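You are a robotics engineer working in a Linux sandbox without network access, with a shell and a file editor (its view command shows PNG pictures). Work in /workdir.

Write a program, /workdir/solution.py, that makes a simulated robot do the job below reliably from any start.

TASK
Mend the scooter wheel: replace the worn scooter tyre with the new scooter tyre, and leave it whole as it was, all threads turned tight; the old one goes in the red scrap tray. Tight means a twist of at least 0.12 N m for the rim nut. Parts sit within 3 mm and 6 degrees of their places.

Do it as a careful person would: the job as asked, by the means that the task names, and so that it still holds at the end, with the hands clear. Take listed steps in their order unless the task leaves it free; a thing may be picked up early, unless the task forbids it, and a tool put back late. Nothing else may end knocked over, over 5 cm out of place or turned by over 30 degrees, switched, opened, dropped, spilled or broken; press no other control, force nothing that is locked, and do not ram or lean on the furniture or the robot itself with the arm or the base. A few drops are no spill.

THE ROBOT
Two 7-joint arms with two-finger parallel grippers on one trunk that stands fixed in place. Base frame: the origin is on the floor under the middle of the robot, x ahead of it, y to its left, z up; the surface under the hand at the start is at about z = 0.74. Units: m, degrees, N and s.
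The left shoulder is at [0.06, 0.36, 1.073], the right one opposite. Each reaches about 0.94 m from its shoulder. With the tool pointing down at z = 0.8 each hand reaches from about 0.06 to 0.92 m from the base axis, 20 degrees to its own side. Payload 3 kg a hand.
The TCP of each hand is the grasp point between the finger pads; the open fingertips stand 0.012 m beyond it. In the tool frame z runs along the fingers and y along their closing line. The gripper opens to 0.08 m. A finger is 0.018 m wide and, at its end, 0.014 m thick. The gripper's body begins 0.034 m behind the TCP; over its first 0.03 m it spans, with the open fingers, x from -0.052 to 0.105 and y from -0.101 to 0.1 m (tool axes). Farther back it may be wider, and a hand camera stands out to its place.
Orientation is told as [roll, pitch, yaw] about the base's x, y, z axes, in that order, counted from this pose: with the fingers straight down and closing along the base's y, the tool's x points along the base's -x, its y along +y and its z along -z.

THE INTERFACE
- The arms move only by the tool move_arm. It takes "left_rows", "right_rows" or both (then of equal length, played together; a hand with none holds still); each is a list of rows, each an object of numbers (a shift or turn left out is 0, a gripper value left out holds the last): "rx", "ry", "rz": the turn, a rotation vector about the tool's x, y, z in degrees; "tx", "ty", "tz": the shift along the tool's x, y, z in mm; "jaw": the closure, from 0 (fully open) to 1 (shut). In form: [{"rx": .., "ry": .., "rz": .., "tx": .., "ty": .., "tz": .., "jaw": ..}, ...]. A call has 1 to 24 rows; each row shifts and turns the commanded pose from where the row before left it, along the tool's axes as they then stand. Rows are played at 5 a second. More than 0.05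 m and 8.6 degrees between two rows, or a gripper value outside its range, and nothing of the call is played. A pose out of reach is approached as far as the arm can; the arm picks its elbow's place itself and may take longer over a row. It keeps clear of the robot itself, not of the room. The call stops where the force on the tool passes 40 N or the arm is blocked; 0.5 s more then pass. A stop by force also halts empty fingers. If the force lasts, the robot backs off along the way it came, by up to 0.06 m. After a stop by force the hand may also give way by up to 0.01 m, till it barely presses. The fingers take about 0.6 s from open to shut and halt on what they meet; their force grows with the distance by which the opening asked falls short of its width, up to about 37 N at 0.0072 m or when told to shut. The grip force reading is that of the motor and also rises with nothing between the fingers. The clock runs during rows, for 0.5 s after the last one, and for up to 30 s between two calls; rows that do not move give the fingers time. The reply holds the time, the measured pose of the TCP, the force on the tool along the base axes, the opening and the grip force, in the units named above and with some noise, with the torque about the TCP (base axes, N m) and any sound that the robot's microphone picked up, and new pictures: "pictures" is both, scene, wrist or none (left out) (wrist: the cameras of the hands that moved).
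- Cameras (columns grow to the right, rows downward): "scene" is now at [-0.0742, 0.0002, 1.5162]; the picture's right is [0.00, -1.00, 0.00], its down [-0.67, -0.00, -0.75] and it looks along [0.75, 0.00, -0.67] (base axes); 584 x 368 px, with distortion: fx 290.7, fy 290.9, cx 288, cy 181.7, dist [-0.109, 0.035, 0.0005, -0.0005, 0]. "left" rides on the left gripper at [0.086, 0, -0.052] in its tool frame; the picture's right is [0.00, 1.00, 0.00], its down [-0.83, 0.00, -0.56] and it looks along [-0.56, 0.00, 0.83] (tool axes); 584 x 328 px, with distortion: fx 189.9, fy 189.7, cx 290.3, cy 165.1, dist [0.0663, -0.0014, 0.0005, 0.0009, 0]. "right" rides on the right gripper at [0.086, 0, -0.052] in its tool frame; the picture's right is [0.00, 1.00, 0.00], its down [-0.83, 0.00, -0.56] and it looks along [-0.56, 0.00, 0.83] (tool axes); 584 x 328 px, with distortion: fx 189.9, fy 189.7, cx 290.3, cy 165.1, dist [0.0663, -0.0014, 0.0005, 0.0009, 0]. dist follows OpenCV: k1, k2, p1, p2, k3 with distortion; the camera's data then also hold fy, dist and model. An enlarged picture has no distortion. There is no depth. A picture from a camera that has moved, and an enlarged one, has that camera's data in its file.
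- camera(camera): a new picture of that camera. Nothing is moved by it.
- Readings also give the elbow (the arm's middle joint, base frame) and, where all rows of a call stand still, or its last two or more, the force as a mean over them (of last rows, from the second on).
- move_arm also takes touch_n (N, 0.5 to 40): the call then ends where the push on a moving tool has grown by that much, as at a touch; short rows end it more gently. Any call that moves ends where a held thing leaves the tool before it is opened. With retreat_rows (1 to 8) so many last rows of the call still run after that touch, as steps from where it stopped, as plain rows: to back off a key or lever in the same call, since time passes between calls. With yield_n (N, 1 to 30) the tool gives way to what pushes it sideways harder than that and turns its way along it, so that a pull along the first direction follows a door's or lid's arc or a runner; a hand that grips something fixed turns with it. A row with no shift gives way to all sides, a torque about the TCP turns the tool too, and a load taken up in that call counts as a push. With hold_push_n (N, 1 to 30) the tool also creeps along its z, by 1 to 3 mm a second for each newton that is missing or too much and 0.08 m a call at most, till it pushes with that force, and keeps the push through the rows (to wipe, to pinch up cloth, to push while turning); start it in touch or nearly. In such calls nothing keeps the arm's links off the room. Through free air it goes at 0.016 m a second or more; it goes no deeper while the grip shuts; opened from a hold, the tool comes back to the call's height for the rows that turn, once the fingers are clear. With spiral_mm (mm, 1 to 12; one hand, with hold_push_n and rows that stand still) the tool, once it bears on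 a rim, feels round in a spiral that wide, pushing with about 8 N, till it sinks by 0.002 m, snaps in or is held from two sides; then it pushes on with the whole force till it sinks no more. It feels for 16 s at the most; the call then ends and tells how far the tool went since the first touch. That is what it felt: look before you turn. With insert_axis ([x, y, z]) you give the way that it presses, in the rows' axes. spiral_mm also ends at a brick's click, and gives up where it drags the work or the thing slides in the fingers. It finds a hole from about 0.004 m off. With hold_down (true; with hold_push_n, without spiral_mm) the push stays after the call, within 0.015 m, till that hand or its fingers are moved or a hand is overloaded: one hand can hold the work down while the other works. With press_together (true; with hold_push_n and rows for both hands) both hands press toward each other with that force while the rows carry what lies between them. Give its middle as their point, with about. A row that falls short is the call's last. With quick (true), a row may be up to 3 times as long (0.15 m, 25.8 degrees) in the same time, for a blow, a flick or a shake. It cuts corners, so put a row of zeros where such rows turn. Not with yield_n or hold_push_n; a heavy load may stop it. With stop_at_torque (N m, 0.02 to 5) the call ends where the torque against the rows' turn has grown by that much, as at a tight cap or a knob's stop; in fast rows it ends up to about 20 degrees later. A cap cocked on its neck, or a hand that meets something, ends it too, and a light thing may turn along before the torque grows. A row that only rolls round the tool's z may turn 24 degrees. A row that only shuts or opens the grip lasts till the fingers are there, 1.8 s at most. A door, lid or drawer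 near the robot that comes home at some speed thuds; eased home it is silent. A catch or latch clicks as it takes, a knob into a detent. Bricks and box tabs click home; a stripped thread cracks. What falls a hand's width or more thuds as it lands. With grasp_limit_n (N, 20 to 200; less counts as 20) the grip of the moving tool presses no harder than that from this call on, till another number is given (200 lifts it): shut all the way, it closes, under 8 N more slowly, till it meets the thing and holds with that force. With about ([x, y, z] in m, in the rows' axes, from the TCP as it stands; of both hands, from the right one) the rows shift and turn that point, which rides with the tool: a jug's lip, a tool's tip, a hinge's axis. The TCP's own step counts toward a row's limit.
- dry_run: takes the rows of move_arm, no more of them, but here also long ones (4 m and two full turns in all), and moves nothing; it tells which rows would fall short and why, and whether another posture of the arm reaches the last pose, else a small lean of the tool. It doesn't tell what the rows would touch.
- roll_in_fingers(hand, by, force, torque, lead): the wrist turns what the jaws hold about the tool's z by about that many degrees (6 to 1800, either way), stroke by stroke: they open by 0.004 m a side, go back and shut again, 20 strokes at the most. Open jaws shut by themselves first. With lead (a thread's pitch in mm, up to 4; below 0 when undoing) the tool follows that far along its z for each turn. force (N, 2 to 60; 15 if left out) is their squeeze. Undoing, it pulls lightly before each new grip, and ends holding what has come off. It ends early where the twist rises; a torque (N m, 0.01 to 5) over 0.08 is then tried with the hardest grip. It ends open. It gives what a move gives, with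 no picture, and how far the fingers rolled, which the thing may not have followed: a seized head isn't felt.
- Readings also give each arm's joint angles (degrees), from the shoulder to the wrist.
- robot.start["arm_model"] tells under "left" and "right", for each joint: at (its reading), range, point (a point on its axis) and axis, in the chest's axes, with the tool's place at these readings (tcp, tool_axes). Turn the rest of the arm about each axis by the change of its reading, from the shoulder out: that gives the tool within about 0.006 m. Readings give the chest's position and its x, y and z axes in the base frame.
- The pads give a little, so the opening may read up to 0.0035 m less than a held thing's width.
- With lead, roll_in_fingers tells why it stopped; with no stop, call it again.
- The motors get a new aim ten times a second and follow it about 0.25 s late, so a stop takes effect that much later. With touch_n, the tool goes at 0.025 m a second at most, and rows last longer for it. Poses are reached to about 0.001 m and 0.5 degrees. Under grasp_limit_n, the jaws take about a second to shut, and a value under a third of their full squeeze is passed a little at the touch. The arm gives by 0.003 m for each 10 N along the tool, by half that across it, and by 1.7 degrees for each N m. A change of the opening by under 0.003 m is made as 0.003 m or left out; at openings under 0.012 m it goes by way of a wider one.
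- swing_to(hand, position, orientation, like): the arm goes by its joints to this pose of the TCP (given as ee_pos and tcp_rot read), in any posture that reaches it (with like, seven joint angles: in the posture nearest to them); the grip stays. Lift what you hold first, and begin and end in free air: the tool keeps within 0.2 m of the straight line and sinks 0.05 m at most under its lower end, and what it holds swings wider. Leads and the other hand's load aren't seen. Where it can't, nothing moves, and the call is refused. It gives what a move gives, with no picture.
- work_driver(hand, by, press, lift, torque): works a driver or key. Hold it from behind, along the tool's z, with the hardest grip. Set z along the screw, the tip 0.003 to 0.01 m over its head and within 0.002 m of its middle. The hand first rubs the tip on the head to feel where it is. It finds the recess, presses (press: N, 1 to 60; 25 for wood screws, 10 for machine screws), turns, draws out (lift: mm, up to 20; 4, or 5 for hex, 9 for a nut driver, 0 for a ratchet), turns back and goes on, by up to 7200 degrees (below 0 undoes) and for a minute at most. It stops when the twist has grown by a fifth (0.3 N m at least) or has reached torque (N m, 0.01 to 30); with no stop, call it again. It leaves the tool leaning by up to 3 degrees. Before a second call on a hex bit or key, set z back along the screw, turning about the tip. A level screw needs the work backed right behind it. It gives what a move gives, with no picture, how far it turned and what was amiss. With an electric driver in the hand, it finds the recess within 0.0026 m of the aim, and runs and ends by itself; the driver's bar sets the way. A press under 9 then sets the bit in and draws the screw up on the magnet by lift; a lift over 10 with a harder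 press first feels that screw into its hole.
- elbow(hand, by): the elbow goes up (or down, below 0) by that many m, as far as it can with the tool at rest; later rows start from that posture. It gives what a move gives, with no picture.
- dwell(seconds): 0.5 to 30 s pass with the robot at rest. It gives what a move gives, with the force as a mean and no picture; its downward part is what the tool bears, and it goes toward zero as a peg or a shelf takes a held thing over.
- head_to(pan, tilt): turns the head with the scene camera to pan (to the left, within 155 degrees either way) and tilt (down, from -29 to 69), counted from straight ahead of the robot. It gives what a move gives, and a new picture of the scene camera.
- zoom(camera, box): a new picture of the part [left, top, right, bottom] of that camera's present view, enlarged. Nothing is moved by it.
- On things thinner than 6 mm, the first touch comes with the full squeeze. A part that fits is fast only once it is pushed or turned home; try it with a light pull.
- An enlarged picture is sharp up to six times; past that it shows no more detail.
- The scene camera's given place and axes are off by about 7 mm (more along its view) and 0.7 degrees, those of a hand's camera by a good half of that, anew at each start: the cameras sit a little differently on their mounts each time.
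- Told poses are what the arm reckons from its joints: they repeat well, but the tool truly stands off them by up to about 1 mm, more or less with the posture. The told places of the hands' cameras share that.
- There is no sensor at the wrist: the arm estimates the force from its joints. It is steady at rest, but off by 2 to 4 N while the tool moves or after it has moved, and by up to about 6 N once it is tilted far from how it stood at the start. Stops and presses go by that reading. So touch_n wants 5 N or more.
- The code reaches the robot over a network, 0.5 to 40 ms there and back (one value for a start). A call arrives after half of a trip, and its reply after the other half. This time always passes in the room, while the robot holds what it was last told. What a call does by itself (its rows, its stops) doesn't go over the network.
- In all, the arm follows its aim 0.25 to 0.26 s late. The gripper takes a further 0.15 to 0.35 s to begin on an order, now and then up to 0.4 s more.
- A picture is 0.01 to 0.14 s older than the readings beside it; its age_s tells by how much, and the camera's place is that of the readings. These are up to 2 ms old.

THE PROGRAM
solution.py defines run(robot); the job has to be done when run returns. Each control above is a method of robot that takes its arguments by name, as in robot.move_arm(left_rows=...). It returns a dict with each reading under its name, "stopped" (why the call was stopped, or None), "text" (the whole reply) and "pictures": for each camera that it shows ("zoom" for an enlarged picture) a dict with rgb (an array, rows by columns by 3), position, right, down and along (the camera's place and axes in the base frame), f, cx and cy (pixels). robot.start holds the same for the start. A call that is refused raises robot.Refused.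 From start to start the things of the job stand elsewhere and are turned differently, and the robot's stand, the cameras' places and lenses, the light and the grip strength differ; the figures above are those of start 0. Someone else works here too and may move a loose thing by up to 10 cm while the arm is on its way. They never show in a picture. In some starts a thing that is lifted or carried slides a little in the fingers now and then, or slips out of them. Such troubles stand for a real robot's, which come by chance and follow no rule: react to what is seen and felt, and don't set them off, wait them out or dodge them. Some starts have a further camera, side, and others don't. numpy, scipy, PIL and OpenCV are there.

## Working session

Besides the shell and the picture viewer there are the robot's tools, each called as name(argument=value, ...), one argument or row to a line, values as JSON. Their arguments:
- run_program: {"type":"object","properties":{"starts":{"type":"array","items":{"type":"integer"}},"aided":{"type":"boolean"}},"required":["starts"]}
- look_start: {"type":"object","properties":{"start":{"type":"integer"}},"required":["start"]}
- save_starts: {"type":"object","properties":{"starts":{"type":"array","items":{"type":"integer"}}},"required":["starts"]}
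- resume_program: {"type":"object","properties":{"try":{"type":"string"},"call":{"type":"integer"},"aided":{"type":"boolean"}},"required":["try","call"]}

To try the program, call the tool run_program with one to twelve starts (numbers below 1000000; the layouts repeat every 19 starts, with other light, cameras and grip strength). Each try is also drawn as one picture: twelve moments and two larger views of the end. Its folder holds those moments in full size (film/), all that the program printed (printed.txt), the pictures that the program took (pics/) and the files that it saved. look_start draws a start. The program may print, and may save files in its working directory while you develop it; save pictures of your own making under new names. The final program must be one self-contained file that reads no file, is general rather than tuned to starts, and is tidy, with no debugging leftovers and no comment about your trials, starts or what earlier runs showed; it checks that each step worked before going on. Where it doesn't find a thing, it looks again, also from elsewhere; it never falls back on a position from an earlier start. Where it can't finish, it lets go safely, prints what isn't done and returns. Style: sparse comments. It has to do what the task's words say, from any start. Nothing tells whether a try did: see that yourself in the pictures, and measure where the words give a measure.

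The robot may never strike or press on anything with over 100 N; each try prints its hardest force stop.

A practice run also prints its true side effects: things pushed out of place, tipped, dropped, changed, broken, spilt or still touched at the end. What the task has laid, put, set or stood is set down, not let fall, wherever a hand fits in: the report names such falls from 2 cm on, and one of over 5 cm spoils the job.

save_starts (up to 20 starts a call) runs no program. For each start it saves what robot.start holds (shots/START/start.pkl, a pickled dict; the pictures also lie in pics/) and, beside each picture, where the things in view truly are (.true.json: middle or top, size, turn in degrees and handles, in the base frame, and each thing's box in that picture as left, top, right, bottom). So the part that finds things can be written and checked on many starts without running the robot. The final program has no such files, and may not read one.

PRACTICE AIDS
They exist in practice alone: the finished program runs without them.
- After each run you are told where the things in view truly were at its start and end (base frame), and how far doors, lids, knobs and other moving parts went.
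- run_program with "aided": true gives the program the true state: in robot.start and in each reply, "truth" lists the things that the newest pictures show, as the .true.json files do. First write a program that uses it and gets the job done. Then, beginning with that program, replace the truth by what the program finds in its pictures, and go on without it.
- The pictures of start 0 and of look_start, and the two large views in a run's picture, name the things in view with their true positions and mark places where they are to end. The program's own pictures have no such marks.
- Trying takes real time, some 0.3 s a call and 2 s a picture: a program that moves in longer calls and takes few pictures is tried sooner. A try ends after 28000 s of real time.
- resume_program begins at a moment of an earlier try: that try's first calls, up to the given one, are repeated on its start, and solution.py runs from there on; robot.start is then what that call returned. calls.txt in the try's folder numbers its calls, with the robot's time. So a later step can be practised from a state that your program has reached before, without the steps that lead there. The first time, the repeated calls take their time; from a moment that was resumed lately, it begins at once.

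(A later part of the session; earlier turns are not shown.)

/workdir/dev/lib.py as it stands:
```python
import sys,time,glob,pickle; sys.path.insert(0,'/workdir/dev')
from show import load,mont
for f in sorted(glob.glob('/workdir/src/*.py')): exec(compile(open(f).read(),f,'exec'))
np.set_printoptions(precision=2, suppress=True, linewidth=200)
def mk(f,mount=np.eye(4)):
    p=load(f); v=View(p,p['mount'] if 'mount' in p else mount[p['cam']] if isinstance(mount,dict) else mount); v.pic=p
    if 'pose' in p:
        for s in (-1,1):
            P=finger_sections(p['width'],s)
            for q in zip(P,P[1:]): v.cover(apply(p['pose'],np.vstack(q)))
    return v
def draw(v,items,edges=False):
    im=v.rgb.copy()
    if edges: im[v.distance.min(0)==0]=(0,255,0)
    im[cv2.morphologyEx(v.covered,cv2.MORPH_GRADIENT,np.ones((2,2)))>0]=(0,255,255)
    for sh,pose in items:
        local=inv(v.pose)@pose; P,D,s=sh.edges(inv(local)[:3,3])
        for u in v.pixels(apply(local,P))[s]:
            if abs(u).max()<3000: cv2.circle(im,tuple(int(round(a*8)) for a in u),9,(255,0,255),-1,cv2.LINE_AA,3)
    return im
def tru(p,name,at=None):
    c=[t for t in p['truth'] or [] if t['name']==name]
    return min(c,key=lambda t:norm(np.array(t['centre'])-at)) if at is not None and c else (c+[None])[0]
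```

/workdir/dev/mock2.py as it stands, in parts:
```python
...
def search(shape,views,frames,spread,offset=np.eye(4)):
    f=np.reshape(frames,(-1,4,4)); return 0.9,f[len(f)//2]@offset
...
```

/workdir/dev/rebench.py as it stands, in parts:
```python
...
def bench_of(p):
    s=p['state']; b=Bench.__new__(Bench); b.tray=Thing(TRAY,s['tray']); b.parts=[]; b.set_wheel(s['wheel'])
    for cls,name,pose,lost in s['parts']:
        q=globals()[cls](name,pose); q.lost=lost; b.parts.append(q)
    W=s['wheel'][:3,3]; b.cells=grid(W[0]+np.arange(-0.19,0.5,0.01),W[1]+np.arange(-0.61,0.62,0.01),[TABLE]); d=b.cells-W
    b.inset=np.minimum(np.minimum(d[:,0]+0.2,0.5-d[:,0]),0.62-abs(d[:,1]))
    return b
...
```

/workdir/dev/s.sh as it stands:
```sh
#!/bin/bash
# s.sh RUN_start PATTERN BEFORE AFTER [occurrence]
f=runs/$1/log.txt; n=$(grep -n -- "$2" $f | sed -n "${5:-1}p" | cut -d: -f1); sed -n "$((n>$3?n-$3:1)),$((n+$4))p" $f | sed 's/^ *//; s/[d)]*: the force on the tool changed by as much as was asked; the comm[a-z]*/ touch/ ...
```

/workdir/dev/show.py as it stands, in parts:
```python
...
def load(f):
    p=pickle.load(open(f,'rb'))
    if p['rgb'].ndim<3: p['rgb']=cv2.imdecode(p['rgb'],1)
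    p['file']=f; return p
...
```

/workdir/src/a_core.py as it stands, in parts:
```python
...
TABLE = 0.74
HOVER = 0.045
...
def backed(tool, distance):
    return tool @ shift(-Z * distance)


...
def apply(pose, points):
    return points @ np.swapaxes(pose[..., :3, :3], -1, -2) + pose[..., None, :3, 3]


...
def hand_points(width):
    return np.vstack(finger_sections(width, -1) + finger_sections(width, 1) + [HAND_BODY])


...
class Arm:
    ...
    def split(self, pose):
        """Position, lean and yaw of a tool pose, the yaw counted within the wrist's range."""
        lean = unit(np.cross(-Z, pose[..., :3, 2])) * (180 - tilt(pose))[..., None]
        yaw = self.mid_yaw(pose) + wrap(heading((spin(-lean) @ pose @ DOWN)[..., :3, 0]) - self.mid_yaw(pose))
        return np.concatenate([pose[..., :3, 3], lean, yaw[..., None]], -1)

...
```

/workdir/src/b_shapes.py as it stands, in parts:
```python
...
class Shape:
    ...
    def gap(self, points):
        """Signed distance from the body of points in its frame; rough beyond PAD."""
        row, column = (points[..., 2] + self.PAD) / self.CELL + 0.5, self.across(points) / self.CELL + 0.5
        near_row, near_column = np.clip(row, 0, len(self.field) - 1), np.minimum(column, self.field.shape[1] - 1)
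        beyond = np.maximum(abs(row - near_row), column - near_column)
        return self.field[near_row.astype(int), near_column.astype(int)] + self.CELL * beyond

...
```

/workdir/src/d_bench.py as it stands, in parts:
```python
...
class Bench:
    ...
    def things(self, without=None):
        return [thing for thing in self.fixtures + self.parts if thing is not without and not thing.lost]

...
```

```bash
cd /workdir && dev/s.sh 019_start76 "stopped" 22 1; dev/s.sh 019_start85 "stopped" 10 1;  dev/s.sh 019_start78 "stopped" 24 1
```

```text
[246] confirm #22 wheel trim [0.76] [ 0.5991 -0.1393 0.7831] err [-0. 0.7 -0.9] tilt 180/180 
[251] grasp l [ 0.5986 -0.1389 0.7719] lean 1 twist -45 w 0.0213 F [ 1.1 -0.2 1. ] 
[267] confirm #23 wheel trim [0.8] [0.6594 0.0117 1.0298] err [ 0.3 -0.3 -0.1] tilt 90/90 
[272] grasp r [ 0.6596 -0.0342 1.0301] lean 89 twist -93 w 0.0327 F [ 0.8 -0.4 -2.3] 
[289] check_hold #24 [0.77, 0.77] change 0.8 hold [0.5 0.4 0.3] err [-0.1 0.7 -0.1] tilt 0/1 
[292] call 167 set_down touch [0.6115, -0.1198, 0.7857] [0.7, 1.1, 1.4]
[292] set_down off [ 1. -0.2 -0.3] r [ 0.6115 -0.1198 0.7857] lean 20 twist -38 w 0.0327 F [0.7 1.1 1.4] 
[295] confirm #25 wheel trim [0.82] [ 0.6107 -0.1199 0.74 ] err [-0.3 0.1 0. ] tilt 0/0 
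done: take off the wheel trim
[304] find_nuts [0.66] yaw 0.1 
[316] confirm #28 n1 [0.84] [0.7641 0.0545 0.8252] err [0.1 0.5 0.2] tilt 0/0 
[383] grasp l [0.7648 0.0541 0.8569] lean 0 twist -112 w 0.0147 F [ 0.5 0.8 -0.6] 
DROP n1 row 3
n1: it slipped out of the fingers
[392] hunt #29 n1 at [0.7701 0.1804 0.752 ] -> 0.72 [0.743 0.2338 0.746 ] tilt 86 
[397] hunt #31 n2 at [0.743 0.2338 0.746 ] -> 0.73 [0.742 0.2342 0.7481] tilt 102 
n1: found at [0.742 0.234 0.748], tilted by 102 degrees
[397] find err [-0. 0.2 -0.9] tilt 102/96 cpu 4
[397] choose n1 left lean 90 usual False tilt 6 spare 0.099 
[404] confirm #32 n1 [0.75] [0.7315 0.234 0.7503] err [ 0.2 0.6 -0.9] tilt 102/96 
[408] grasp l [0.7383 0.2257 0.7564] lean 6 twist 120 w 0.0216 F [1.7 0.5 0.7] 
[417] check_hold #33 [0.41, 0.5, 0.35, 0.5, 0.33, 0.33, 0.35, 0.38] change 5.0 hold [-2.9 2.2 -3.4] err [1.6 1.6 1.9] tilt 95/98 
stopped: there is no place to put the n1
not done: take off the rim nuts; take off the outer rim half; put the worn tyre in the scrap tray; fit the new tyre; fit the outer rim half; fit and tighten the rim nuts;

[381] hunt #41 n1 at [0.7598 0.1298 0.8 ] -> 0.65 [0.7692 0.1515 0.8567] tilt 62 
[387] hunt #43 n2 at [0.7692 0.1515 0.8567] -> 0.43 [0.7632 0.1446 0.8479] tilt 102 
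[395] hunt #44 n1 at [0.7798 0.0498 0.764 ] -> 0.53 [0.7632 0.1083 0.8606] tilt 151 
[407] hunt #46 n2 at [0.7632 0.1083 0.8606] -> 0.40 [0.8107 0.0934 0.8376] tilt 59 
[412] hunt #47 n1 at [0.7998 0.1198 0.8 ] -> 0.66 [0.8311 0.1137 0.8326] tilt 58 
[422] hunt #49 n2 at [0.8311 0.1137 0.8326] -> 0.56 [0.802 0.1135 0.7908] tilt 90 
[426] hunt #51 n2 at [0.802 0.1135 0.7908] -> 0.62 [0.8098 0.1136 0.8023] tilt 90 
n2: found at [0.81 0.114 0.802], tilted by 90 degrees
[426] find err [ -4.2 7.6 -33.7] tilt 90/0 cpu 21
[426] choose -> EXC
stopped: the n2 lies where no hand can take it
not done: take off the rim nuts; take off the outer rim half; put the worn tyre in the scrap tray; fit the new tyre; fit the outer rim half; fit and tighten the rim nuts;

[763] hunt #101 n1 at [ 0.69 -0.2102 0.752 ] -> 0.63 [ 0.7494 -0.0774 0.799 ] tilt 41 
[770] hunt #103 n2 at [ 0.7494 -0.0774 0.799 ] -> 0.34 [0.7309 0.0311 0.8135] tilt 157 
[778] hunt #104 n1 at [0.75 0.5098 0.752 ] -> 0.62 [0.8235 0.3323 0.8414] tilt 51 cpu 6
[789] hunt #106 n2 at [0.8235 0.3323 0.8414] -> 0.31 [0.7653 0.3242 0.8367] tilt 102 cpu 6
[803] hunt #107 n1 at [ 0.88 -0.1702 0.752 ] -> 0.76 [ 0.9742 -0.2796 0.8144] tilt 159 
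[810] hunt #109 n2 at [ 0.9742 -0.2796 0.8144] -> 0.39 [ 1.0351 -0.2743 0.8692] tilt 25 
[815] hunt #110 n1 at [ 0.69 -0.3302 0.752 ] -> 0.14 [0.6986 0.0299 0.8201] tilt 79 
[815] find err [-66.7 -80.8 867.7] tilt 0/0 cpu 329
the wheel trim is nowhere to be seen; going on for now
done: take off the wheel trim
[823] find_nuts [0.61] yaw -0.2 
[838] confirm #113 n1 [0.89] [0.764 0.0536 0.8253] err [ 0. -0.4 0.3] tilt 0/0 
[906] grasp l [0.7645 0.0533 0.8558] lean 0 twist -111 w 0.0144 F [-1.6 1.1 -0.1] 
DROP n1 row 3
n1: it slipped out of the fingers
[914] hunt #114 n1 at [0.78 0.0798 0.836 ] -> 0.65 [ 0.8027 -0.0101 0.7605] tilt 117 cpu 4
[914] hunt #114 n0 at [ 0.8027 -0.0101 0.7605] -> 0.00 
[920] hunt #115 n1 at [0.77 0.0898 0.752 ] -> 0.58 [0.7708 0.0461 0.8257] tilt 132 
[927] hunt #117 n2 at [0.7708 0.0461 0.8257] -> 0.66 [0.7781 0.0439 0.8312] tilt 93 
n1: found at [0.778 0.044 0.831], tilted by 93 degrees
[927] find err [ 0.1 -0.1 -0.8] tilt 93/96 cpu 10
[927] choose n1 left lean 90 usual False tilt 23 spare 0.076 
[935] confirm #118 n1 [0.64] [0.7725 0.0514 0.8319] err [ 2.5 -0.1 -0.8] tilt 93/96 
[940] grasp l [0.7871 0.0428 0.8424] lean 23 twist 70 w 0.0000 F [ 1.4 -2.7 2. ] 
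n1: the jaws stopped at 0.0000 m, which is not its width
[946] hunt #119 n1 at [0.78 0.0498 0.8 ] -> 0.76 [0.8234 0.0322 0.7435] tilt 61 cpu 4
```

```bash
cd /workdir && dev/s.sh 019_start77 "DROP rim nut 4" 1 90
```

```text
[764] grasp l [0.7163 0.1034 0.8562] lean 0 twist -115 w 0.0143 F [ 2.3 1.1 -0.7] 
DROP n4 row 4
[769] call 344 travel ['heard: thud'] [0.7034, 0.2764, 0.8797] [-0.4, -0.6, 0.2]
n4: it slipped out of the fingers
[773] hunt #63 n1 at [0.7099 0.2793 0.752 ] -> 0.77 [0.7074 0.2243 0.7518] tilt 6 
[781] hunt #65 n2 at [0.7074 0.2243 0.7518] -> 0.80 [0.7081 0.2234 0.7512] tilt 1 
n4: found at [0.708 0.223 0.751], tilted by 0 degrees
[781] find err [ 0.3 -0.6 0. ] tilt 0/0 cpu 4
[781] choose n4 left lean 0 usual False tilt 0 spare 0.137 
[789] confirm #66 n4 [0.87] [0.7087 0.2231 0.74 ] err [ 0.7 -0.9 0. ] tilt 0/0 
[794] grasp l [0.7079 0.2271 0.7641] lean 0 twist -19 w 0.0157 F [1.4 0.5 0. ] 
[798] call 360 travel : the held thing left the tool; the commanded pose is now the measu [0.7039, 0.2804, 0.8296] [0.3, -0.8, -0.9]
n4: it slipped out of the fingers
[802] hunt #67 n1 at [0.7099 0.2793 0.752 ] -> 0.73 [0.766 0.1991 0.7447] tilt 98 
[811] hunt #69 n2 at [0.766 0.1991 0.7447] -> 0.77 [0.7655 0.203 0.7491] tilt 97 
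n4: found at [0.766 0.203 0.749], tilted by 97 degrees
[811] find err [-0.5 -1. 0.1] tilt 97/96 cpu 4
[811] choose n4 left lean 90 usual False tilt 25 spare 0.034 
[817] confirm #70 n4 [0.82] [0.7746 0.1967 0.7505] err [-0.6 -1.4 0.1] tilt 97/96 
[820] call 373 reach_in touch [0.7628, 0.1995, 0.7657] [0.1, -0.4, 0.0]
[821] call 374 reach_in touch [0.7632, 0.1991, 0.7648] [-0.2, -0.3, 1.2]
n4: the fingers met something on their way to it
[827] hunt #71 n1 at [0.7599 0.1993 0.752 ] -> 0.74 [0.7681 0.2032 0.7426] tilt 94 
[834] hunt #73 n2 at [0.7681 0.2032 0.7426] -> 0.75 [0.7653 0.2032 0.7497] tilt 96 
n4: found at [0.765 0.203 0.75 ], tilted by 96 degrees
[834] find err [-0.7 -0.8 0.7] tilt 96/96 cpu 4
[834] choose n4 left lean 90 usual False tilt 32 spare 0.125 
[840] confirm #74 n4 [0.62] [0.7748 0.2005 0.7509] err [-0.5 2.2 0.7] tilt 96/96 
[842] confirm #75 n4 [0.67] [0.775 0.199 0.7509] err [-0.3 0.7 0.7] tilt 96/96 
[845] call 389 reach_in touch [0.7625, 0.2058, 0.7758] [-0.4, 0.0, 3.7]
[846] call 390 reach_in touch [0.7625, 0.2061, 0.7758] [1.9, 1.2, 2.2]
n4: the fingers met something on their way to it
[850] hunt #76 n1 at [0.7699 0.2093 0.752 ] -> 0.73 [0.7657 0.2021 0.7464] tilt 98 
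[858] hunt #78 n2 at [0.7657 0.2021 0.7464] -> 0.70 [0.7657 0.2032 0.7494] tilt 96 
n4: found at [0.766 0.203 0.749], tilted by 96 degrees
[858] find err [-0.3 -0.8 0.4] tilt 96/96 cpu 4
[858] choose n4 left lean 90 usual False tilt 29 spare 0.088 
[868] confirm #79 n4 [0.29] [0.7749 0.1973 0.7504] err [-0.3 -0.8 0.4] tilt 96/96 
[874] grasp l [0.7658 0.1969 0.768 ] lean 28 twist -63 w 0.0784 F [ 8.3 -3.4 6.9] 
n4: the jaws stopped at 0.0784 m, which is not its width
[880] hunt #80 n1 at [0.7599 0.1993 0.752 ] -> 0.67 [0.7667 0.2039 0.75 ] tilt 98 
[886] hunt #82 n2 at [0.7667 0.2039 0.75 ] -> 0.72 [0.7667 0.2025 0.7489] tilt 98 
n4: found at [0.767 0.202 0.749], tilted by 98 degrees
[886] find err [ 0.7 -0.5 -0.1] tilt 98/96 cpu 4
[886] choose n4 left lean 90 usual False tilt 25 spare 0.035 
[892] confirm #83 n4 [0.82] [0.7756 0.1966 0.7504] err [ 0.4 -0.7 -0.1] tilt 98/96 
[896] call 418 reach_in touch [0.7629, 0.199, 0.7648] [1.8, -0.7, -0.9]
[898] call 419 reach_in touch [0.7628, 0.1986, 0.7651] [1.2, -1.5, -0.9]
n4: the fingers met something on their way to it
[903] hunt #84 n1 at [0.7599 0.1993 0.752 ] -> 0.73 [0.7677 0.2019 0.7452] tilt 90 
[913] hunt #86 n2 at [0.7677 0.2019 0.7452] -> 0.79 [0.7664 0.2027 0.749 ] tilt 97 
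n4: found at [0.766 0.203 0.749], tilted by 97 degrees
[913] find err [ 0.4 -0.3 -0. ] tilt 97/96 cpu 4
[913] choose n4 left lean 90 usual False tilt 25 spare 0.034 
[918] confirm #87 n4 [0.79] [0.7758 0.1969 0.7504] err [ 0.4 -0.5 -0. ] tilt 97/96 
[922] call 432 reach_in touch [0.7636, 0.1992, 0.7646] [0.8, -1.0, -0.2]
[924] call 433 reach_in touch [0.7634, 0.1988, 0.7649] [0.2, -0.2, 0.5]
n4: the fingers met something on their way to it
[929] hunt #88 n1 at [0.7599 0.1993 0.752 ] -> 0.72 [0.7664 0.2019 0.7468] tilt 94 
[938] hunt #90 n2 at [0.7664 0.2019 0.7468] -> 0.70 [0.7658 0.2019 0.7492] tilt 95 
n4: found at [0.766 0.202 0.749], tilted by 95 degrees
[938] find err [-0.2 -1.1 0.2] tilt 95/96 cpu 4
[938] choose n4 left lean 90 usual False tilt 30 spare 0.105 
[945] confirm #91 n4 [0.8] [0.7755 0.1956 0.7502] err [ 0.1 -1.7 0.2] tilt 95/96 
[949] grasp l [0.764 0.1951 0.7615] lean 30 twist 133 w 0.0213 F [0.7 0.9 0.9] 
[956] check_hold #92 [0.36, 0.47, 0.4, 0.39, 0.4, 0.39, 0.39, 0.4] change 4.2 hold [ 1.6 0.7 -3.8] err [-1.5 -4.2 4.9] tilt 95/96 
stopped: there is no place to put the n4
not done: take off the rim nuts; take off the outer rim half; put the worn tyre in the scrap tray; fit the new tyre; fit the outer rim half; fit and tighten the rim nuts;
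[962] call 452 stand_clear touch [0.6789, 0.4989, 0.755] [1.1, -0.2, 1.4]
```

```bash
cd /workdir && cat dev/rebench.py dev/ed.py dev/show.py; ls runs/019_start77 | sed -n 60,100p | tr '\n' ' '; grep -n "^37[1-5]\|^41[6-9]" runs/019_start77/calls.txt | cut -c1-260
```

```text
exec(open('/workdir/dev/lib.py').read())
KEY={'rim nut':'rim nut','wheel t':'wheel trim','outer r':'outer rim half','new tyr':'new scooter tyre','worn ty':'worn scooter tyre'}
def bench_of(p):
    s=p['state']; b=Bench.__new__(Bench); b.tray=Thing(TRAY,s['tray']); b.parts=[]; b.set_wheel(s['wheel'])
    for cls,name,pose,lost in s['parts']:
        q=globals()[cls](name,pose); q.lost=lost; b.parts.append(q)
    W=s['wheel'][:3,3]; b.cells=grid(W[0]+np.arange(-0.19,0.5,0.01),W[1]+np.arange(-0.61,0.62,0.01),[TABLE]); d=b.cells-W
    b.inset=np.minimum(np.minimum(d[:,0]+0.2,0.5-d[:,0]),0.62-abs(d[:,1]))
    return b
def pairs(folder):
    fs=sorted(glob.glob(folder+'/*_examine.pkl')); out=[]; i=0
    num=lambda f:int(f.split('/')[-1].split('_')[0])
    while i+1<len(fs):
        if num(fs[i+1])==num(fs[i])+1: out.append(fs[i:i+2]); i+=2
        else: i+=1
    return out
def truth_of(views,part,b):
    c=[t for v in views for t in v.pic['truth'] or [] if t['name']==KEY[part.name[:7]]]
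    c=[t for t in c if all(norm(np.array(t['centre'])-o.centre)>0.008 for o in b.parts if o is not part and not o.lost and o.shape is part.shape)]
    return c[0] if c else None
def sub(f,a,b,n=1):
    s=open(f).read(); assert s.count(a)==n,(f,a,s.count(a)); open(f,'w').write(s.replace(a,b))
def between(f,a,b,new):
    s=open(f).read(); assert s.count(a)==1,(f,a,s.count(a)); i=s.index(a); j=s.index(b,i+1) if b else len(s); open(f,'w').write(s[:i]+new+s[j:])
A,B,C,D,E,F,G=['/workdir/src/'+n+'.py' for n in 'a_core b_shapes c_vision d_bench e_motion f_handling g_job'.split()]
import sys,pickle,cv2,glob,numpy as np
def load(f):
    p=pickle.load(open(f,'rb'))
    if p['rgb'].ndim<3: p['rgb']=cv2.imdecode(p['rgb'],1)
    p['file']=f; return p
def mont(ims,cols,out='/tmp/a.png',sc=1.0,labels=None):
    ims=[cv2.resize(i,None,fx=sc,fy=sc,interpolation=cv2.INTER_AREA if sc<1 else cv2.INTER_CUBIC) for i in ims]
    h=max(i.shape[0] for i in ims); w=max(i.shape[1] for i in ims); M=np.zeros((h*((len(ims)+cols-1)//cols),w*cols,3),np.uint8)
    for k,i in enumerate(ims):
        if i.ndim==2: i=np.dstack([i]*3)
        i=np.ascontiguousarray(i)
        if labels: cv2.putText(i,labels[k],(3,12),0,0.4,(255,255,0),1)
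        M[k//cols*h:k//cols*h+i.shape[0],k%cols*w:k%cols*w+i.shape[1]]=i
    cv2.imwrite(out,M[...,::-1])
if __name__=='__main__':
    fs=sys.argv[3:]; mont([load(f)['rgb'] for f in fs],int(sys.argv[1]),sc=float(sys.argv[2]),labels=[f[-34:-4] for f in fs])
060_examine.pkl 061_examine.pkl 062_confirm.pkl 063_find.pkl 064_examine.pkl 065_examine.pkl 066_confirm.pkl 067_find.pkl 068_examine.pkl 069_examine.pkl 070_confirm.pkl 071_find.pkl 072_examine.pkl 073_examine.pkl 074_confirm.pkl 075_confirm.pkl 076_find.pkl 077_examine.pkl 078_examine.pkl 079_confirm.pkl 080_find.pkl 081_examine.pkl 082_examine.pkl 083_confirm.pkl 084_find.pkl 085_examine.pkl 086_examine.pkl 087_confirm.pkl 088_find.pkl 089_examine.pkl 090_examine.pkl 091_confirm.pkl 092_check_hold.pkl calls.txt film film.png log.txt pics printed.txt solution.py 371:371 817.8 s move_arm
372:372 818.9 s move_arm
373:373 820.2 s move_arm
374:374 821.4 s move_arm
375:375 822.1 s move_arm
416:416 893.7 s move_arm
417:417 894.8 s move_arm
418:418 896.4 s move_arm
419:419 897.5 s move_arm
```

```bash
cd /workdir && cat dev/lib.py; python3 dev/show.py 3 0.6 runs/019_start77/0{67,69,70,75,79,92}_*.pkl; cat > /tmp/t.py <<'E'
exec(open('/workdir/dev/rebench.py').read())
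for f,stop in (('070',[0.7628, 0.1995, 0.7657]),('075',[0.7625, 0.2058, 0.7758]),('083',[0.7629, 0.199, 0.7648])):
    p=load(glob.glob('runs/019_start77/%s_*'%f)[0]); b=bench_of(p); n=[q for q in b.parts if q.name=='rim nut 4'][0]
    T=p['pose'].copy(); goal=backed(T,-HOVER); T[:3,3]=stop; pts=hand_points(p['width'])
    print(f,'goal',goal[:3,3].round(4),'w',p['width'],'axes',T[:3,:3].round(2).tolist())
    for th in b.things():
        g=th.gap(apply(T,pts))
        if g.min()<0.012: print('  ',getattr(th,'name',th.shape),round(g.min()*1000,1),pts[g.argmin()])
    g=apply(T,pts)[:,2]-TABLE; print('   table',g.min(),pts[g.argmin()])
E
python3 /tmp/t.py
```

```text
import sys,time,glob,pickle; sys.path.insert(0,'/workdir/dev')
from show import load,mont
for f in sorted(glob.glob('/workdir/src/*.py')): exec(compile(open(f).read(),f,'exec'))
np.set_printoptions(precision=2, suppress=True, linewidth=200)
def mk(f,mount=np.eye(4)):
    p=load(f); v=View(p,p['mount'] if 'mount' in p else mount[p['cam']] if isinstance(mount,dict) else mount); v.pic=p
    if 'pose' in p:
        for s in (-1,1):
            P=finger_sections(p['width'],s)
            for q in zip(P,P[1:]): v.cover(apply(p['pose'],np.vstack(q)))
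    return v
def draw(v,items,edges=False):
    im=v.rgb.copy()
    if edges: im[v.distance.min(0)==0]=(0,255,0)
    im[cv2.morphologyEx(v.covered,cv2.MORPH_GRADIENT,np.ones((2,2)))>0]=(0,255,255)
    for sh,pose in items:
        local=inv(v.pose)@pose; P,D,s=sh.edges(inv(local)[:3,3])
        for u in v.pixels(apply(local,P))[s]:
            if abs(u).max()<3000: cv2.circle(im,tuple(int(round(a*8)) for a in u),9,(255,0,255),-1,cv2.LINE_AA,3)
    return im
def tru(p,name,at=None):
    c=[t for t in p['truth'] or [] if t['name']==name]
    return min(c,key=lambda t:norm(np.array(t['centre'])-at)) if at is not None and c else (c+[None])[0]
070 goal [0.76 0.2  0.76] w 0.0283 axes [[-0.53, -0.8, -0.27], [-0.74, 0.59, -0.32], [0.42, 0.03, -0.91]]
   worn tyre 6.7 [ 0.05 -0.03 -0.04]
   wheel trim -0.5 [-0.05 -0.03 -0.04]
   rim nut 4 2.5 [-0.   -0.01  0.01]
   table 0.010145389532767002 [-0.01 -0.03  0.01]
075 goal [0.76 0.2  0.76] w 0.0347 axes [[0.07, 0.97, 0.25], [0.88, 0.06, -0.47], [-0.47, 0.25, -0.85]]
   wheel trim 1.0 [0.01 0.03 0.01]
   rim nut 4 5.1 [ 0.01 -0.02  0.01]
   table 0.013879145939129534 [ 0.01 -0.03  0.01]
083 goal [0.76 0.2  0.76] w 0.0276 axes [[-0.53, -0.81, -0.26], [-0.74, 0.59, -0.32], [0.42, 0.02, -0.91]]
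   worn tyre 6.0 [ 0.05 -0.03 -0.04]
   wheel trim -0.5 [-0.05 -0.03 -0.04]
   rim nut 4 1.3 [-0.   -0.01  0.01]
   table 0.00950851091758076 [-0.01 -0.03  0.01]
```

View /tmp/a.png

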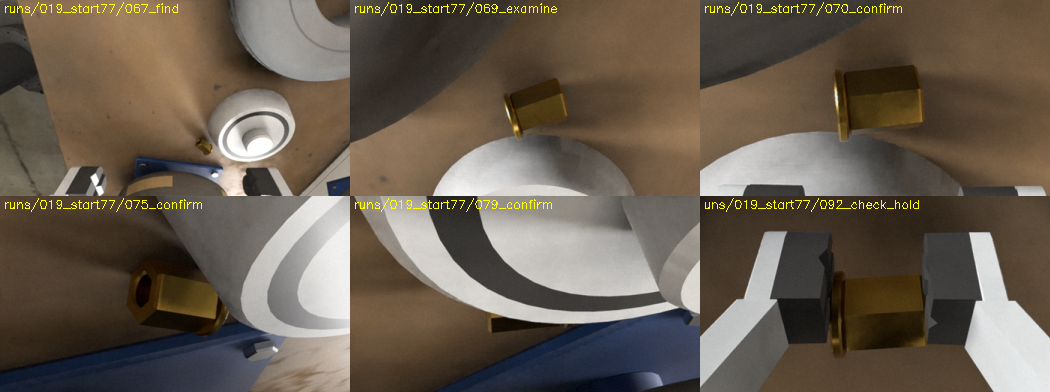

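```bash
cd /workdir && cat dev/huntstat.py; python3 dev/huntstat.py 019 | tail -30; cat > /tmp/t.py <<'E'
import re,glob,numpy as np
rows=[]
for f in glob.glob('/workdir/runs/01[689]_*/log.txt'):
    for l in open(f):
        m=re.search(r'check_hold #(\d+) \[(.*?)\] change ([\d.]+) hold \[(.*?)\] err \[(.*?)\] tilt (\d+)/(\d+)',l)
        if m:
            s=np.array(eval('['+m[2]+']')); s[1::2]-=0.1
            rows.append((s.max(),len(s),float(m[3]),np.linalg.norm(np.fromstring(m[4],sep=' ')),np.linalg.norm(np.fromstring(m[5],sep=' ')),int(m[6]),int(m[7]),f.split('/')[-2],m[1]))
rows.sort()
print(len(rows))
for r in rows:
    if r[0]<0.6 or r[4]>2.5 or r[2]>3: print('%.2f n%d change %.1f hold %.1f err %.1f tilt %d/%d %s #%s'%r)
E
python3 /tmp/t.py
```

```text
exec(open('/workdir/dev/rebench.py').read())
import re,collections
R=collections.defaultdict(list)
for d in sorted(glob.glob(f'runs/{sys.argv[1]}_*')):
    for l in open(d+'/log.txt'):
        m=re.search(r'hunt #(\d+) n(\d) at \[(.*?)\] -> ([\d.]+) \[(.*?)\] tilt (\d+)',l)
        if not m: continue
        n=int(m[1]); k=int(m[2]); P=[pickle.load(open(glob.glob(f'{d}/{i:03d}_*.pkl')[0],'rb')) for i in range(n-k+1,n+1)]
        parts=P[0]['state']['parts']; lost=[p for p in parts if p[3]]; c=np.array(m[5].split(),float); at=np.array(m[3].split(),float)
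        if len({p[0] for p in lost})>1: lost=[p for p in lost if p[0]!='Nut']
        sh=globals()[lost[0][0]].shape
        T=[t for p in P for t in p['truth'] or [] if t['name']==KEY[lost[0][1][:7]] and all(norm((q[2]@sh.middle)[:3,3]-t['centre'])>.008 for q in parts if not q[3] and q[0]==lost[0][0])]
        t=min(T,key=lambda t:norm(c-t['centre'])) if T else None
        dt=lambda t:min(abs(int(m[6])-t['tilt']),abs(180-int(m[6])-t['tilt']) if sh is TYRE else 999)
        kind='absent' if t is None or norm((at-t['centre'])[:2])>(.04 if k==2 else .13) else 'good' if norm(c-t['centre'])<(.003 if k==2 else .025) and (k==1 or dt(t)<10) else 'wrong'
        R[lost[0][0],k,kind].append((float(m[4]),f'{d[14:]}#{n}'))
for k,v in sorted(R.items()):
    v.sort(); print(k,len(v),np.percentile([a for a,_ in v],[0,10,50,90,100]),v[:3] if k[2]=='good' else v[-(8 if k[2]=='wrong' else 2):])
('Nut', 1, 'absent') 3 [0.41 0.45 0.59 0.77 0.82] [(0.59, '84#53'), (0.82, '86#45')]
('Nut', 1, 'good') 75 [0.57 0.67 0.75 0.81 0.88] [(0.57, '80#65'), (0.57, '86#117'), (0.61, '86#136')]
('Nut', 1, 'wrong') 11 [0.5  0.55 0.65 0.76 0.82] [(0.57, '84#50'), (0.64, '79#51'), (0.65, '86#37'), (0.7, '82#33'), (0.71, '82#41'), (0.75, '77#31'), (0.76, '84#56'), (0.82, '82#79')]
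('Nut', 2, 'absent') 10 [0.   0.   0.43 0.67 0.69] [(0.67, '79#53'), (0.69, '82#31')]
('Nut', 2, 'good') 77 [0.58 0.7  0.79 0.84 0.87] [(0.58, '79#93'), (0.59, '79#144'), (0.63, '79#95')]
('Nut', 2, 'wrong') 3 [0.64 0.65 0.69 0.79 0.81] [(0.64, '79#142'), (0.69, '79#137'), (0.81, '82#35')]
('Rim', 1, 'absent') 1 [0.84 0.84 0.84 0.84 0.84] [(0.84, '86#67')]
('Rim', 1, 'good') 9 [0.63 0.7  0.89 0.9  0.91] [(0.63, '84#76'), (0.72, '80#81'), (0.86, '80#104')]
('Rim', 1, 'wrong') 2 [0.41 0.43 0.52 0.6  0.62] [(0.41, '79#60'), (0.62, '80#78')]
('Rim', 2, 'absent') 2 [0.34 0.34 0.34 0.35 0.35] [(0.34, '80#80'), (0.35, '79#62')]
('Rim', 2, 'good') 10 [0.64 0.74 0.82 0.85 0.86] [(0.64, '84#78'), (0.75, '80#83'), (0.78, '80#106')]
('Rim', 2, 'wrong') 1 [0.57 0.57 0.57 0.57 0.57] [(0.57, '84#80')]
('Trim', 1, 'absent') 31 [0.14 0.5  0.61 0.76 0.84] [(0.81, '78#34'), (0.84, '78#92')]
('Trim', 1, 'good') 12 [0.61 0.7  0.81 0.84 0.86] [(0.61, '82#20'), (0.7, '79#19'), (0.75, '77#19')]
('Trim', 1, 'wrong') 5 [0.47 0.51 0.58 0.64 0.66] [(0.47, '80#19'), (0.57, '78#19'), (0.58, '78#72'), (0.61, '78#54'), (0.66, '78#40')]
('Trim', 2, 'absent') 35 [0.   0.21 0.32 0.52 0.74] [(0.7, '78#122'), (0.74, '78#126')]
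('Trim', 2, 'good') 12 [0.76 0.77 0.81 0.85 0.85] [(0.76, '80#24'), (0.77, '80#164'), (0.77, '80#168')]
('Tyre', 1, 'absent') 9 [0.53 0.54 0.66 0.82 0.83] [(0.82, '85#13'), (0.83, '85#22')]
('Tyre', 1, 'good') 5 [0.75 0.8  0.89 0.9  0.91] [(0.75, '79#71'), (0.87, '84#87'), (0.89, '79#99')]
('Tyre', 2, 'absent') 10 [0.38 0.4  0.43 0.7  0.79] [(0.69, '85#24'), (0.79, '85#15')]
('Tyre', 2, 'good') 5 [0.68 0.72 0.83 0.87 0.87] [(0.68, '79#73'), (0.78, '80#95'), (0.83, '84#89')]
372
0.29 n8 change 0.0 hold 0.0 err 4.2 tilt 70/75 019_start79 #55
0.35 n2 change 8.7 hold 5.5 err 5.3 tilt 81/91 018_start73 #113
0.36 n2 change 0.0 hold 0.0 err 0.9 tilt 90/92 018_start73 #54
0.36 n2 change 0.0 hold 0.0 err 1.4 tilt 90/89 018_start73 #145
0.36 n2 change 0.0 hold 0.0 err 2.6 tilt 90/89 018_start73 #99
0.37 n2 change 0.0 hold 0.0 err 1.6 tilt 90/92 018_start73 #130
0.37 n2 change 4.6 hold 1.6 err 5.8 tilt 81/86 018_start73 #43
0.37 n8 change 0.0 hold 0.0 err 4.3 tilt 95/91 019_start79 #139
0.38 n2 change 0.0 hold 0.0 err 1.7 tilt 90/89 018_start73 #49
0.38 n2 change 0.0 hold 6.1 err 2.5 tilt 90/90 018_start73 #60
0.40 n2 change 1.5 hold 1.4 err 2.8 tilt 90/89 018_start73 #135
0.40 n2 change 4.2 hold 4.3 err 3.4 tilt 90/89 018_start73 #65
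0.40 n8 change 4.2 hold 4.2 err 6.6 tilt 95/96 019_start77 #92
0.41 n2 change 0.6 hold 0.6 err 1.1 tilt 90/92 018_start73 #89
0.41 n8 change 5.0 hold 5.0 err 3.0 tilt 95/98 019_start76 #33
0.42 n2 change 6.1 hold 6.1 err 2.6 tilt 90/90 018_start73 #59
0.43 n2 change 4.1 hold 4.1 err 3.1 tilt 90/90 018_start73 #150
0.44 n2 change 0.5 hold 4.8 err 2.9 tilt 90/89 018_start73 #125
0.44 n2 change 0.9 hold 3.5 err 2.6 tilt 90/90 018_start73 #151
0.44 n2 change 1.7 hold 3.3 err 7.4 tilt 90/96 018_start73 #44
0.44 n2 change 2.9 hold 2.9 err 2.1 tilt 90/91 018_start73 #76
0.45 n2 change 0.6 hold 0.5 err 2.8 tilt 90/93 018_start73 #71
0.45 n2 change 3.6 hold 3.6 err 2.4 tilt 90/90 018_start73 #140
0.46 n2 change 0.7 hold 6.0 err 5.5 tilt 90/82 018_start73 #114
0.46 n2 change 0.9 hold 3.7 err 3.3 tilt 90/89 018_start73 #66
0.46 n2 change 1.2 hold 1.2 err 2.1 tilt 90/92 018_start73 #38
0.46 n2 change 2.1 hold 2.1 err 1.6 tilt 90/91 018_start73 #119
0.46 n2 change 2.2 hold 2.2 err 1.3 tilt 90/90 018_start73 #164
0.46 n2 change 2.7 hold 2.6 err 2.0 tilt 90/90 018_start73 #94
0.46 n2 change 5.0 hold 5.1 err 2.9 tilt 90/89 018_start73 #124
0.47 n2 change 1.2 hold 1.3 err 1.0 tilt 0/0 016_start39 #33
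0.50 n2 change 0.5 hold 0.5 err 0.6 tilt 0/0 019_start86 #79
0.51 n2 change 0.5 hold 0.5 err 0.9 tilt 0/0 019_start80 #97
0.52 n2 change 1.5 hold 1.5 err 0.9 tilt 0/0 018_start58 #149
0.52 n8 change 3.5 hold 3.5 err 3.3 tilt 95/102 019_start79 #37
0.53 n2 change 1.8 hold 1.8 err 2.3 tilt 90/93 018_start58 #44
0.53 n12 change 1.8 hold 1.8 err 0.6 tilt 0/2 019_start86 #72
0.54 n2 change 1.7 hold 1.7 err 1.8 tilt 0/0 019_start86 #76
0.54 n2 change 2.5 hold 2.5 err 1.8 tilt 0/1 018_start66 #59
0.54 n2 change 3.5 hold 2.0 err 2.5 tilt 1/1 019_start79 #76
0.55 n2 change 0.4 hold 0.4 err 0.8 tilt 0/0 016_start38 #36
0.56 n2 change 1.3 hold 1.4 err 0.8 tilt 0/0 016_start40 #41
0.56 n2 change 1.7 hold 1.7 err 1.0 tilt 0/0 016_start47 #34
0.57 n2 change 0.6 hold 0.5 err 0.4 tilt 0/0 016_start39 #37
0.57 n2 change 0.8 hold 0.8 err 1.4 tilt 0/0 016_start40 #38
0.57 n2 change 1.2 hold 1.2 err 1.7 tilt 0/0 018_start60 #60
0.57 n2 change 2.1 hold 9.4 err 10.1 tilt 90/92 018_start61 #108
0.58 n2 change 0.6 hold 0.6 err 0.4 tilt 0/0 016_start41 #36
0.58 n2 change 1.2 hold 1.2 err 0.7 tilt 0/0 016_start43 #41
0.58 n2 change 1.3 hold 1.3 err 0.8 tilt 0/1 018_start73 #31
0.58 n2 change 1.3 hold 1.3 err 1.5 tilt 90/91 018_start58 #39
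0.58 n2 change 2.5 hold 2.6 err 1.7 tilt 90/93 018_start61 #96
0.58 n2 change 4.6 hold 3.1 err 1.9 tilt 90/92 018_start61 #43
0.59 n2 change 0.5 hold 0.5 err 0.1 tilt 0/0 018_start66 #67
0.59 n2 change 0.8 hold 0.8 err 1.8 tilt 0/0 019_start82 #94
0.59 n2 change 0.8 hold 0.8 err 1.5 tilt 0/0 019_start79 #103
0.59 n2 change 1.1 hold 1.1 err 0.4 tilt 90/90 018_start58 #82
0.59 n2 change 2.2 hold 4.3 err 2.6 tilt 90/93 018_start61 #97
0.59 n2 change 5.2 hold 5.2 err 0.9 tilt 0/0 019_start84 #83
0.59 n12 change 1.3 hold 1.2 err 1.5 tilt 0/1 019_start79 #67
0.60 n2 change 3.1 hold 3.1 err 4.4 tilt 90/90 018_start58 #49
0.61 n2 change 0.6 hold 5.3 err 4.6 tilt 90/90 018_start61 #64
0.61 n2 change 3.8 hold 3.8 err 2.5 tilt 90/92 018_start63 #53
0.62 n2 change 1.1 hold 10.3 err 10.2 tilt 90/94 018_start61 #109
0.62 n2 change 2.7 hold 2.7 err 4.7 tilt 90/92 018_start61 #79
0.62 n2 change 3.4 hold 4.1 err 3.9 tilt 90/92 018_start61 #58
0.62 n2 change 9.6 hold 7.1 err 7.0 tilt 106/89 018_start58 #54
0.63 n2 change 4.5 hold 4.5 err 4.8 tilt 90/90 018_start61 #89
0.63 n2 change 7.3 hold 7.4 err 8.4 tilt 90/91 018_start61 #107
0.64 n2 change 2.2 hold 2.2 err 2.6 tilt 90/89 018_start63 #73
0.64 n2 change 2.9 hold 2.8 err 2.6 tilt 90/87 018_start58 #92
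0.64 n2 change 10.7 hold 8.5 err 6.8 tilt 106/90 018_start58 #65
0.65 n2 change 0.4 hold 4.9 err 4.8 tilt 90/90 018_start61 #50
0.65 n2 change 3.8 hold 3.8 err 3.9 tilt 90/90 018_start58 #34
0.65 n2 change 5.6 hold 5.6 err 4.8 tilt 90/90 018_start61 #63
0.66 n2 change 0.6 hold 6.1 err 6.0 tilt 90/92 018_start61 #56
0.66 n2 change 1.5 hold 7.4 err 7.8 tilt 90/92 018_start61 #57
0.66 n2 change 2.1 hold 2.1 err 2.6 tilt 90/89 018_start61 #37
0.66 n2 change 2.7 hold 2.7 err 3.6 tilt 90/90 018_start61 #69
0.66 n2 change 3.5 hold 3.5 err 4.0 tilt 90/90 018_start61 #84
0.66 n2 change 4.6 hold 4.5 err 4.2 tilt 90/91 018_start61 #49
0.67 n2 change 2.1 hold 9.2 err 8.4 tilt 90/73 018_start58 #55
0.67 n2 change 5.4 hold 2.9 err 0.9 tilt 2/2 019_start86 #24
0.67 n2 change 6.6 hold 6.6 err 6.7 tilt 90/92 018_start61 #55
0.67 n2 change 13.4 hold 8.2 err 7.2 tilt 122/90 018_start58 #76
0.68 n2 change 3.9 hold 3.9 err 2.9 tilt 90/89 018_start58 #29
0.68 n8 change 6.2 hold 4.5 err 1.7 tilt 86/88 019_start79 #146
0.70 n2 change 7.3 hold 7.3 err 5.7 tilt 90/92 018_start61 #42
0.71 n2 change 1.1 hold 9.3 err 8.0 tilt 90/75 018_start58 #66
0.71 n2 change 3.9 hold 6.7 err 5.5 tilt 90/92 018_start61 #44
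0.72 n2 change 1.3 hold 9.4 err 8.0 tilt 180/148 018_start58 #77
0.73 n2 change 2.5 hold 2.6 err 3.0 tilt 0/6 016_start44 #56
0.77 n2 change 4.0 hold 2.2 err 3.5 tilt 4/3 018_start73 #182
0.77 n8 change 2.3 hold 3.6 err 4.3 tilt 12/37 019_start80 #60
0.78 n2 change 3.4 hold 3.4 err 1.6 tilt 90/87 018_start61 #74
0.79 n8 change 5.6 hold 5.6 err 4.0 tilt 0/0 019_start82 #53
0.80 n2 change 4.6 hold 4.5 err 1.7 tilt 0/1 019_start82 #37
0.80 n8 change 12.0 hold 5.3 err 6.7 tilt 1/24 019_start80 #58
0.81 n2 change 4.4 hold 4.4 err 0.6 tilt 0/0 019_start80 #26
0.81 n2 change 4.6 hold 3.8 err 0.2 tilt 7/6 018_start60 #33
0.82 n2 change 5.4 hold 2.8 err 0.6 tilt 0/7 018_start63 #109
0.82 n8 change 4.3 hold 2.6 err 2.1 tilt 18/19 019_start86 #61
0.84 n2 change 8.3 hold 7.3 err 0.6 tilt 6/6 018_start73 #184
0.84 n8 change 4.0 hold 3.9 err 5.7 tilt 95/90 019_start82 #63
0.86 n2 change 3.1 hold 3.1 err 3.7 tilt 0/3 018_start58 #106
0.86 n8 change 0.6 hold 5.0 err 3.1 tilt 12/12 019_start82 #54
0.86 n8 change 5.2 hold 5.3 err 1.4 tilt 0/1 019_start86 #41
0.87 n2 change 3.2 hold 3.2 err 1.2 tilt 90/88 018_start58 #60
0.88 n2 change 2.9 hold 2.9 err 3.5 tilt 0/3 018_start63 #108
0.88 n2 change 4.6 hold 4.5 err 0.6 tilt 0/1 019_start86 #111
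0.88 n8 change 1.8 hold 5.7 err 6.3 tilt 12/37 019_start80 #59
0.88 n8 change 2.0 hold 2.1 err 3.3 tilt 120/114 019_start82 #64
0.93 n8 change 1.1 hold 6.1 err 4.9 tilt 24/28 019_start80 #126
0.95 n2 change 3.3 hold 3.3 err 1.3 tilt 0/0 019_start80 #131
0.96 n8 change 7.0 hold 7.0 err 5.7 tilt 24/27 019_start80 #124
0.97 n8 change 0.4 hold 7.2 err 5.7 tilt 24/27 019_start80 #125
```

```bash
cd /workdir && dev/s.sh 019_start85 "TYRETEST" 4 28; dev/s.sh 019_start85 "DROP rim nut 2" 1 8; dev/s.sh 019_start79 "cannot get to" 6 34
```

```text
[38] map_table [-0.17 -0.62 0. ] [0.49 0.61 0. ] 
[38] spot new tyre [0.83] [0.7924 0.4599 0.74 ] 
[38] choose new tyre left lean 20 usual True tilt 20 spare 0.037 
[46] confirm #11 new tyre [0.06] [0.7924 0.4599 0.74 ] err [-51.6 18.9 0. ] tilt 0/0 
TYRETEST 0 it is not seen where it should be
done: find the wheel, the new tyre and the tray
[46] choose wheel trim left lean 0 usual True tilt 0 spare 0.042 
[53] confirm #12 wheel trim [0.79] [0.7901 0.1298 0.83 ] err [ 0.1 -0.2 0. ] tilt 0/0 
[58] grasp l [0.7898 0.13 0.8724] lean 0 twist 2 w 0.0330 F [-1.3 -1.1 -0.4] 
[60] call 34 pick ['heard: pop'] [0.79, 0.1302, 0.8933] [-0.9, -0.3, -0.6]
DROP wheel trim row 3
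wheel trim: it slipped out of the fingers
[66] hunt #13 n1 at [0.7898 0.1298 0.86 ] -> 0.82 [0.7896 0.1314 0.8541] tilt 0 cpu 8
[78] hunt #15 n2 at [0.7896 0.1314 0.8541] -> 0.79 [0.7896 0.1299 0.853 ] tilt 0 cpu 6
wheel trim: found at [0.79 0.13 0.853], tilted by 0 degrees
[78] find err [-0.3 -0. 0. ] tilt 0/0 cpu 15
[78] choose wheel trim left lean 0 usual True tilt 0 spare 0.042 
[89] confirm #16 wheel trim [0.8] [0.79 0.1301 0.831 ] err [-0. 0.1 0. ] tilt 0/0 
[94] grasp l [0.7904 0.13 0.874 ] lean 0 twist 63 w 0.0330 F [-0.4 -0.4 0.7] 
[107] check_hold #17 [0.73, 0.75] change 0.6 hold [ 0.5 -0.2 -0.3] err [ 0.4 -0.5 -0.1] tilt 0/1 
[111] call 55 set_down touch [0.7214, 0.6404, 0.7827] [-0.3, -0.9, 0.4]
[111] set_down off [0.9 0.1 0.5] l [0.7214 0.6404 0.7827] lean 0 twist 22 w 0.0330 F [-0.3 -0.9 0.4] 
[114] confirm #18 wheel trim [0.86] [0.7204 0.6401 0.74 ] err [-0.6 0.1 0. ] tilt 0/0 
done: take off the wheel trim
[123] find_nuts [0.59] yaw 0.4 
[127] confirm #21 n1 [0.82] [0.8136 0.154 0.8246] err [-0.4 0. -0.4] tilt 0/0 
[194] grasp l [0.8134 0.1537 0.8571] lean 0 twist -121 w 0.0144 F [0. 0.8 0.8] 
DROP n1 row 5
n1: it slipped out of the fingers
[203] hunt #22 n1 at [0.8198 0.1598 0.8 ] -> 0.83 [0.8125 0.1562 0.8469] tilt 2 
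[212] hunt #24 n2 at [0.8125 0.1562 0.8469] -> 0.69 [0.8143 0.1538 0.8436] tilt 1 
n1: found at [0.814 0.154 0.844], tilted by 0 degrees
[212] find err [ 0.2 -0.3 0.6] tilt 0/0 cpu 6

[327] grasp l [0.7659 0.1064 0.8566] lean 0 twist -115 w 0.0146 F [-0.2 -1.5 0.1] 
DROP n2 row 6
[333] call 127 travel ['heard: thud'] [0.7536, 0.0873, 0.9994] [-0.7, -0.5, -0.5]
n2: it slipped out of the fingers
[337] hunt #29 n1 at [0.7498 0.0798 0.836 ] -> 0.69 [0.7628 0.1533 0.8623] tilt 79 
[343] hunt #31 n2 at [0.7628 0.1533 0.8623] -> 0.43 [0.7672 0.1563 0.8554] tilt 79 
[348] hunt #32 n1 at [0.7598 0.0998 0.8 ] -> 0.66 [0.7781 0.1508 0.8371] tilt 98 
[355] hunt #34 n2 at [0.7781 0.1508 0.8371] -> 0.40 [0.7776 0.145 0.8278] tilt 75 
[358] hunt #35 n1 at [0.7598 0.0698 0.752 ] -> 0.71 [0.7678 0.1113 0.8567] tilt 155 
[365] hunt #37 n2 at [0.7678 0.1113 0.8567] -> 0.38 [0.7616 0.145 0.847 ] tilt 112 

[963] find err [0.2 1.3 0.4] tilt 94/96 cpu 4
[963] choose n3 right lean 70 usual False tilt 24 spare 0.122 
[976] confirm #82 n3 [0.88] [ 0.7126 -0.0387 0.7502] err [-1.5 -1.2 0.4] tilt 94/96 
[977] confirm #83 n3 [0.88] [ 0.7128 -0.0391 0.7502] err [-1.4 -1.6 0.4] tilt 94/96 
[982] grasp r [ 0.7071 -0.0552 0.7571] lean 24 twist 3 w 0.0162 F [ 1.1 -1.8 1.1] 
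dry_run right hand would fall short: row 19, 20, 21, 22, 23, 24 (row 19: joint 1, 2 at its end (1 is at the shoulder); short by 0.006 m and 7.0 degrees; another posture o
n3: the right hand cannot get to [ 0.719 -0.029 0.777] that way
[990] check_hold #84 [0.52, 0.54, 0.71, 0.73, 0.88, 0.85, 0.76, 0.75] change 0.9 hold [0.5 0.7 0.3] err [-0.8 -1.4 1.5] tilt 24/25 
[995] call 433 set_down touch [0.7186, -0.0286, 0.7642] [1.2, -0.7, -0.7]
[995] set_down off [-0.1 -0.6 1.6] r [ 0.7186 -0.0286 0.7642] lean 46 twist 93 w 0.0162 F [ 1.2 -0.7 -0.7] 
[1001] hunt #85 n1 at [ 0.7199 -0.0391 0.752 ] -> 0.84 [ 0.7149 -0.03 0.7533] tilt 3 
[1005] find err [ 9.2 -3.3 2.8] tilt 24/0 
n3: the right hand cannot get to [ 0.732 -0.024 0.819] that way
[1006] hunt #87 n1 at [ 0.7199 -0.0391 0.752 ] -> 0.88 [ 0.7136 -0.0305 0.7531] tilt 2 
[1009] find err [ 9.2 -3.3 2.8] tilt 24/0 
n3: the right hand cannot get to [ 0.711 -0.013 0.819] that way
[1010] hunt #88 n1 at [ 0.7199 -0.0391 0.752 ] -> 0.84 [ 0.7143 -0.0318 0.7561] tilt 2 
[1013] find err [ 9.2 -3.3 2.8] tilt 24/0 
n3: the right hand cannot get to [ 0.724 -0.016 0.822] that way
[1014] hunt #89 n1 at [ 0.7199 -0.0391 0.752 ] -> 0.83 [ 0.7139 -0.0291 0.7535] tilt 2 
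[1022] find err [ 9.2 -3.3 2.8] tilt 24/0 
n3: the right hand cannot get to [ 0.731 -0.036 0.819] that way
[1026] hunt #91 n1 at [ 0.7199 -0.0391 0.752 ] -> 0.83 [ 0.714 -0.0307 0.7541] tilt 1 
[1036] hunt #93 n2 at [ 0.714 -0.0307 0.7541] -> 0.58 [ 0.715 -0.0267 0.7531] tilt 5 
[1050] hunt #95 n2 at [ 0.715 -0.0267 0.7531] -> 0.63 [ 0.7144 -0.0274 0.7517] tilt 3 
n3: found at [ 0.714 -0.028 0.751], tilted by 0 degrees
[1050] find err [-1.2 -0.6 0. ] tilt 0/0 cpu 6
done: put the worn tyre in the scrap tray
[1050] choose new tyre left lean 20 usual True tilt 20 spare 0.031 
[1063] confirm #96 new tyre [0.93] [0.8044 0.5839 0.74 ] err [-0.6 0.9 0. ] tilt 0/0 
[1073] grasp l [0.804 0.5835 0.7894] lean 20 twist -52 w 0.0736 F [ 1.8 -0.8 -5. ] 
DROP new tyre row 1
new tyre: it slipped out of the fingers
[1081] hunt #97 n1 at [0.8099 0.5909 0.752 ] -> 0.00 cpu 6
[1088] hunt #98 n1 at [0.7199 0.6509 0.752 ] -> 0.00 cpu 6
[1096] hunt #99 n1 at [0.8899 0.5009 0.788 ] -> 0.89 [0.8076 0.5854 0.7658] tilt 1 cpu 6
[1107] hunt #101 n2 at [0.8076 0.5854 0.7658] -> 0.87 [0.8071 0.5868 0.7643] tilt 1 cpu 4
new tyre: found at [0.807 0.587 0.765], tilted by 0 degrees
[1107] find err [-0.9 2.2 0. ] tilt 0/0 cpu 23
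[1107] choose new tyre left lean 20 usual True tilt 20 spare 0.041 
[1118] confirm #102 new tyre [0.85] [0.8073 0.5862 0.74 ] err [-0.7 1.2 0. ] tilt 0/0 
```

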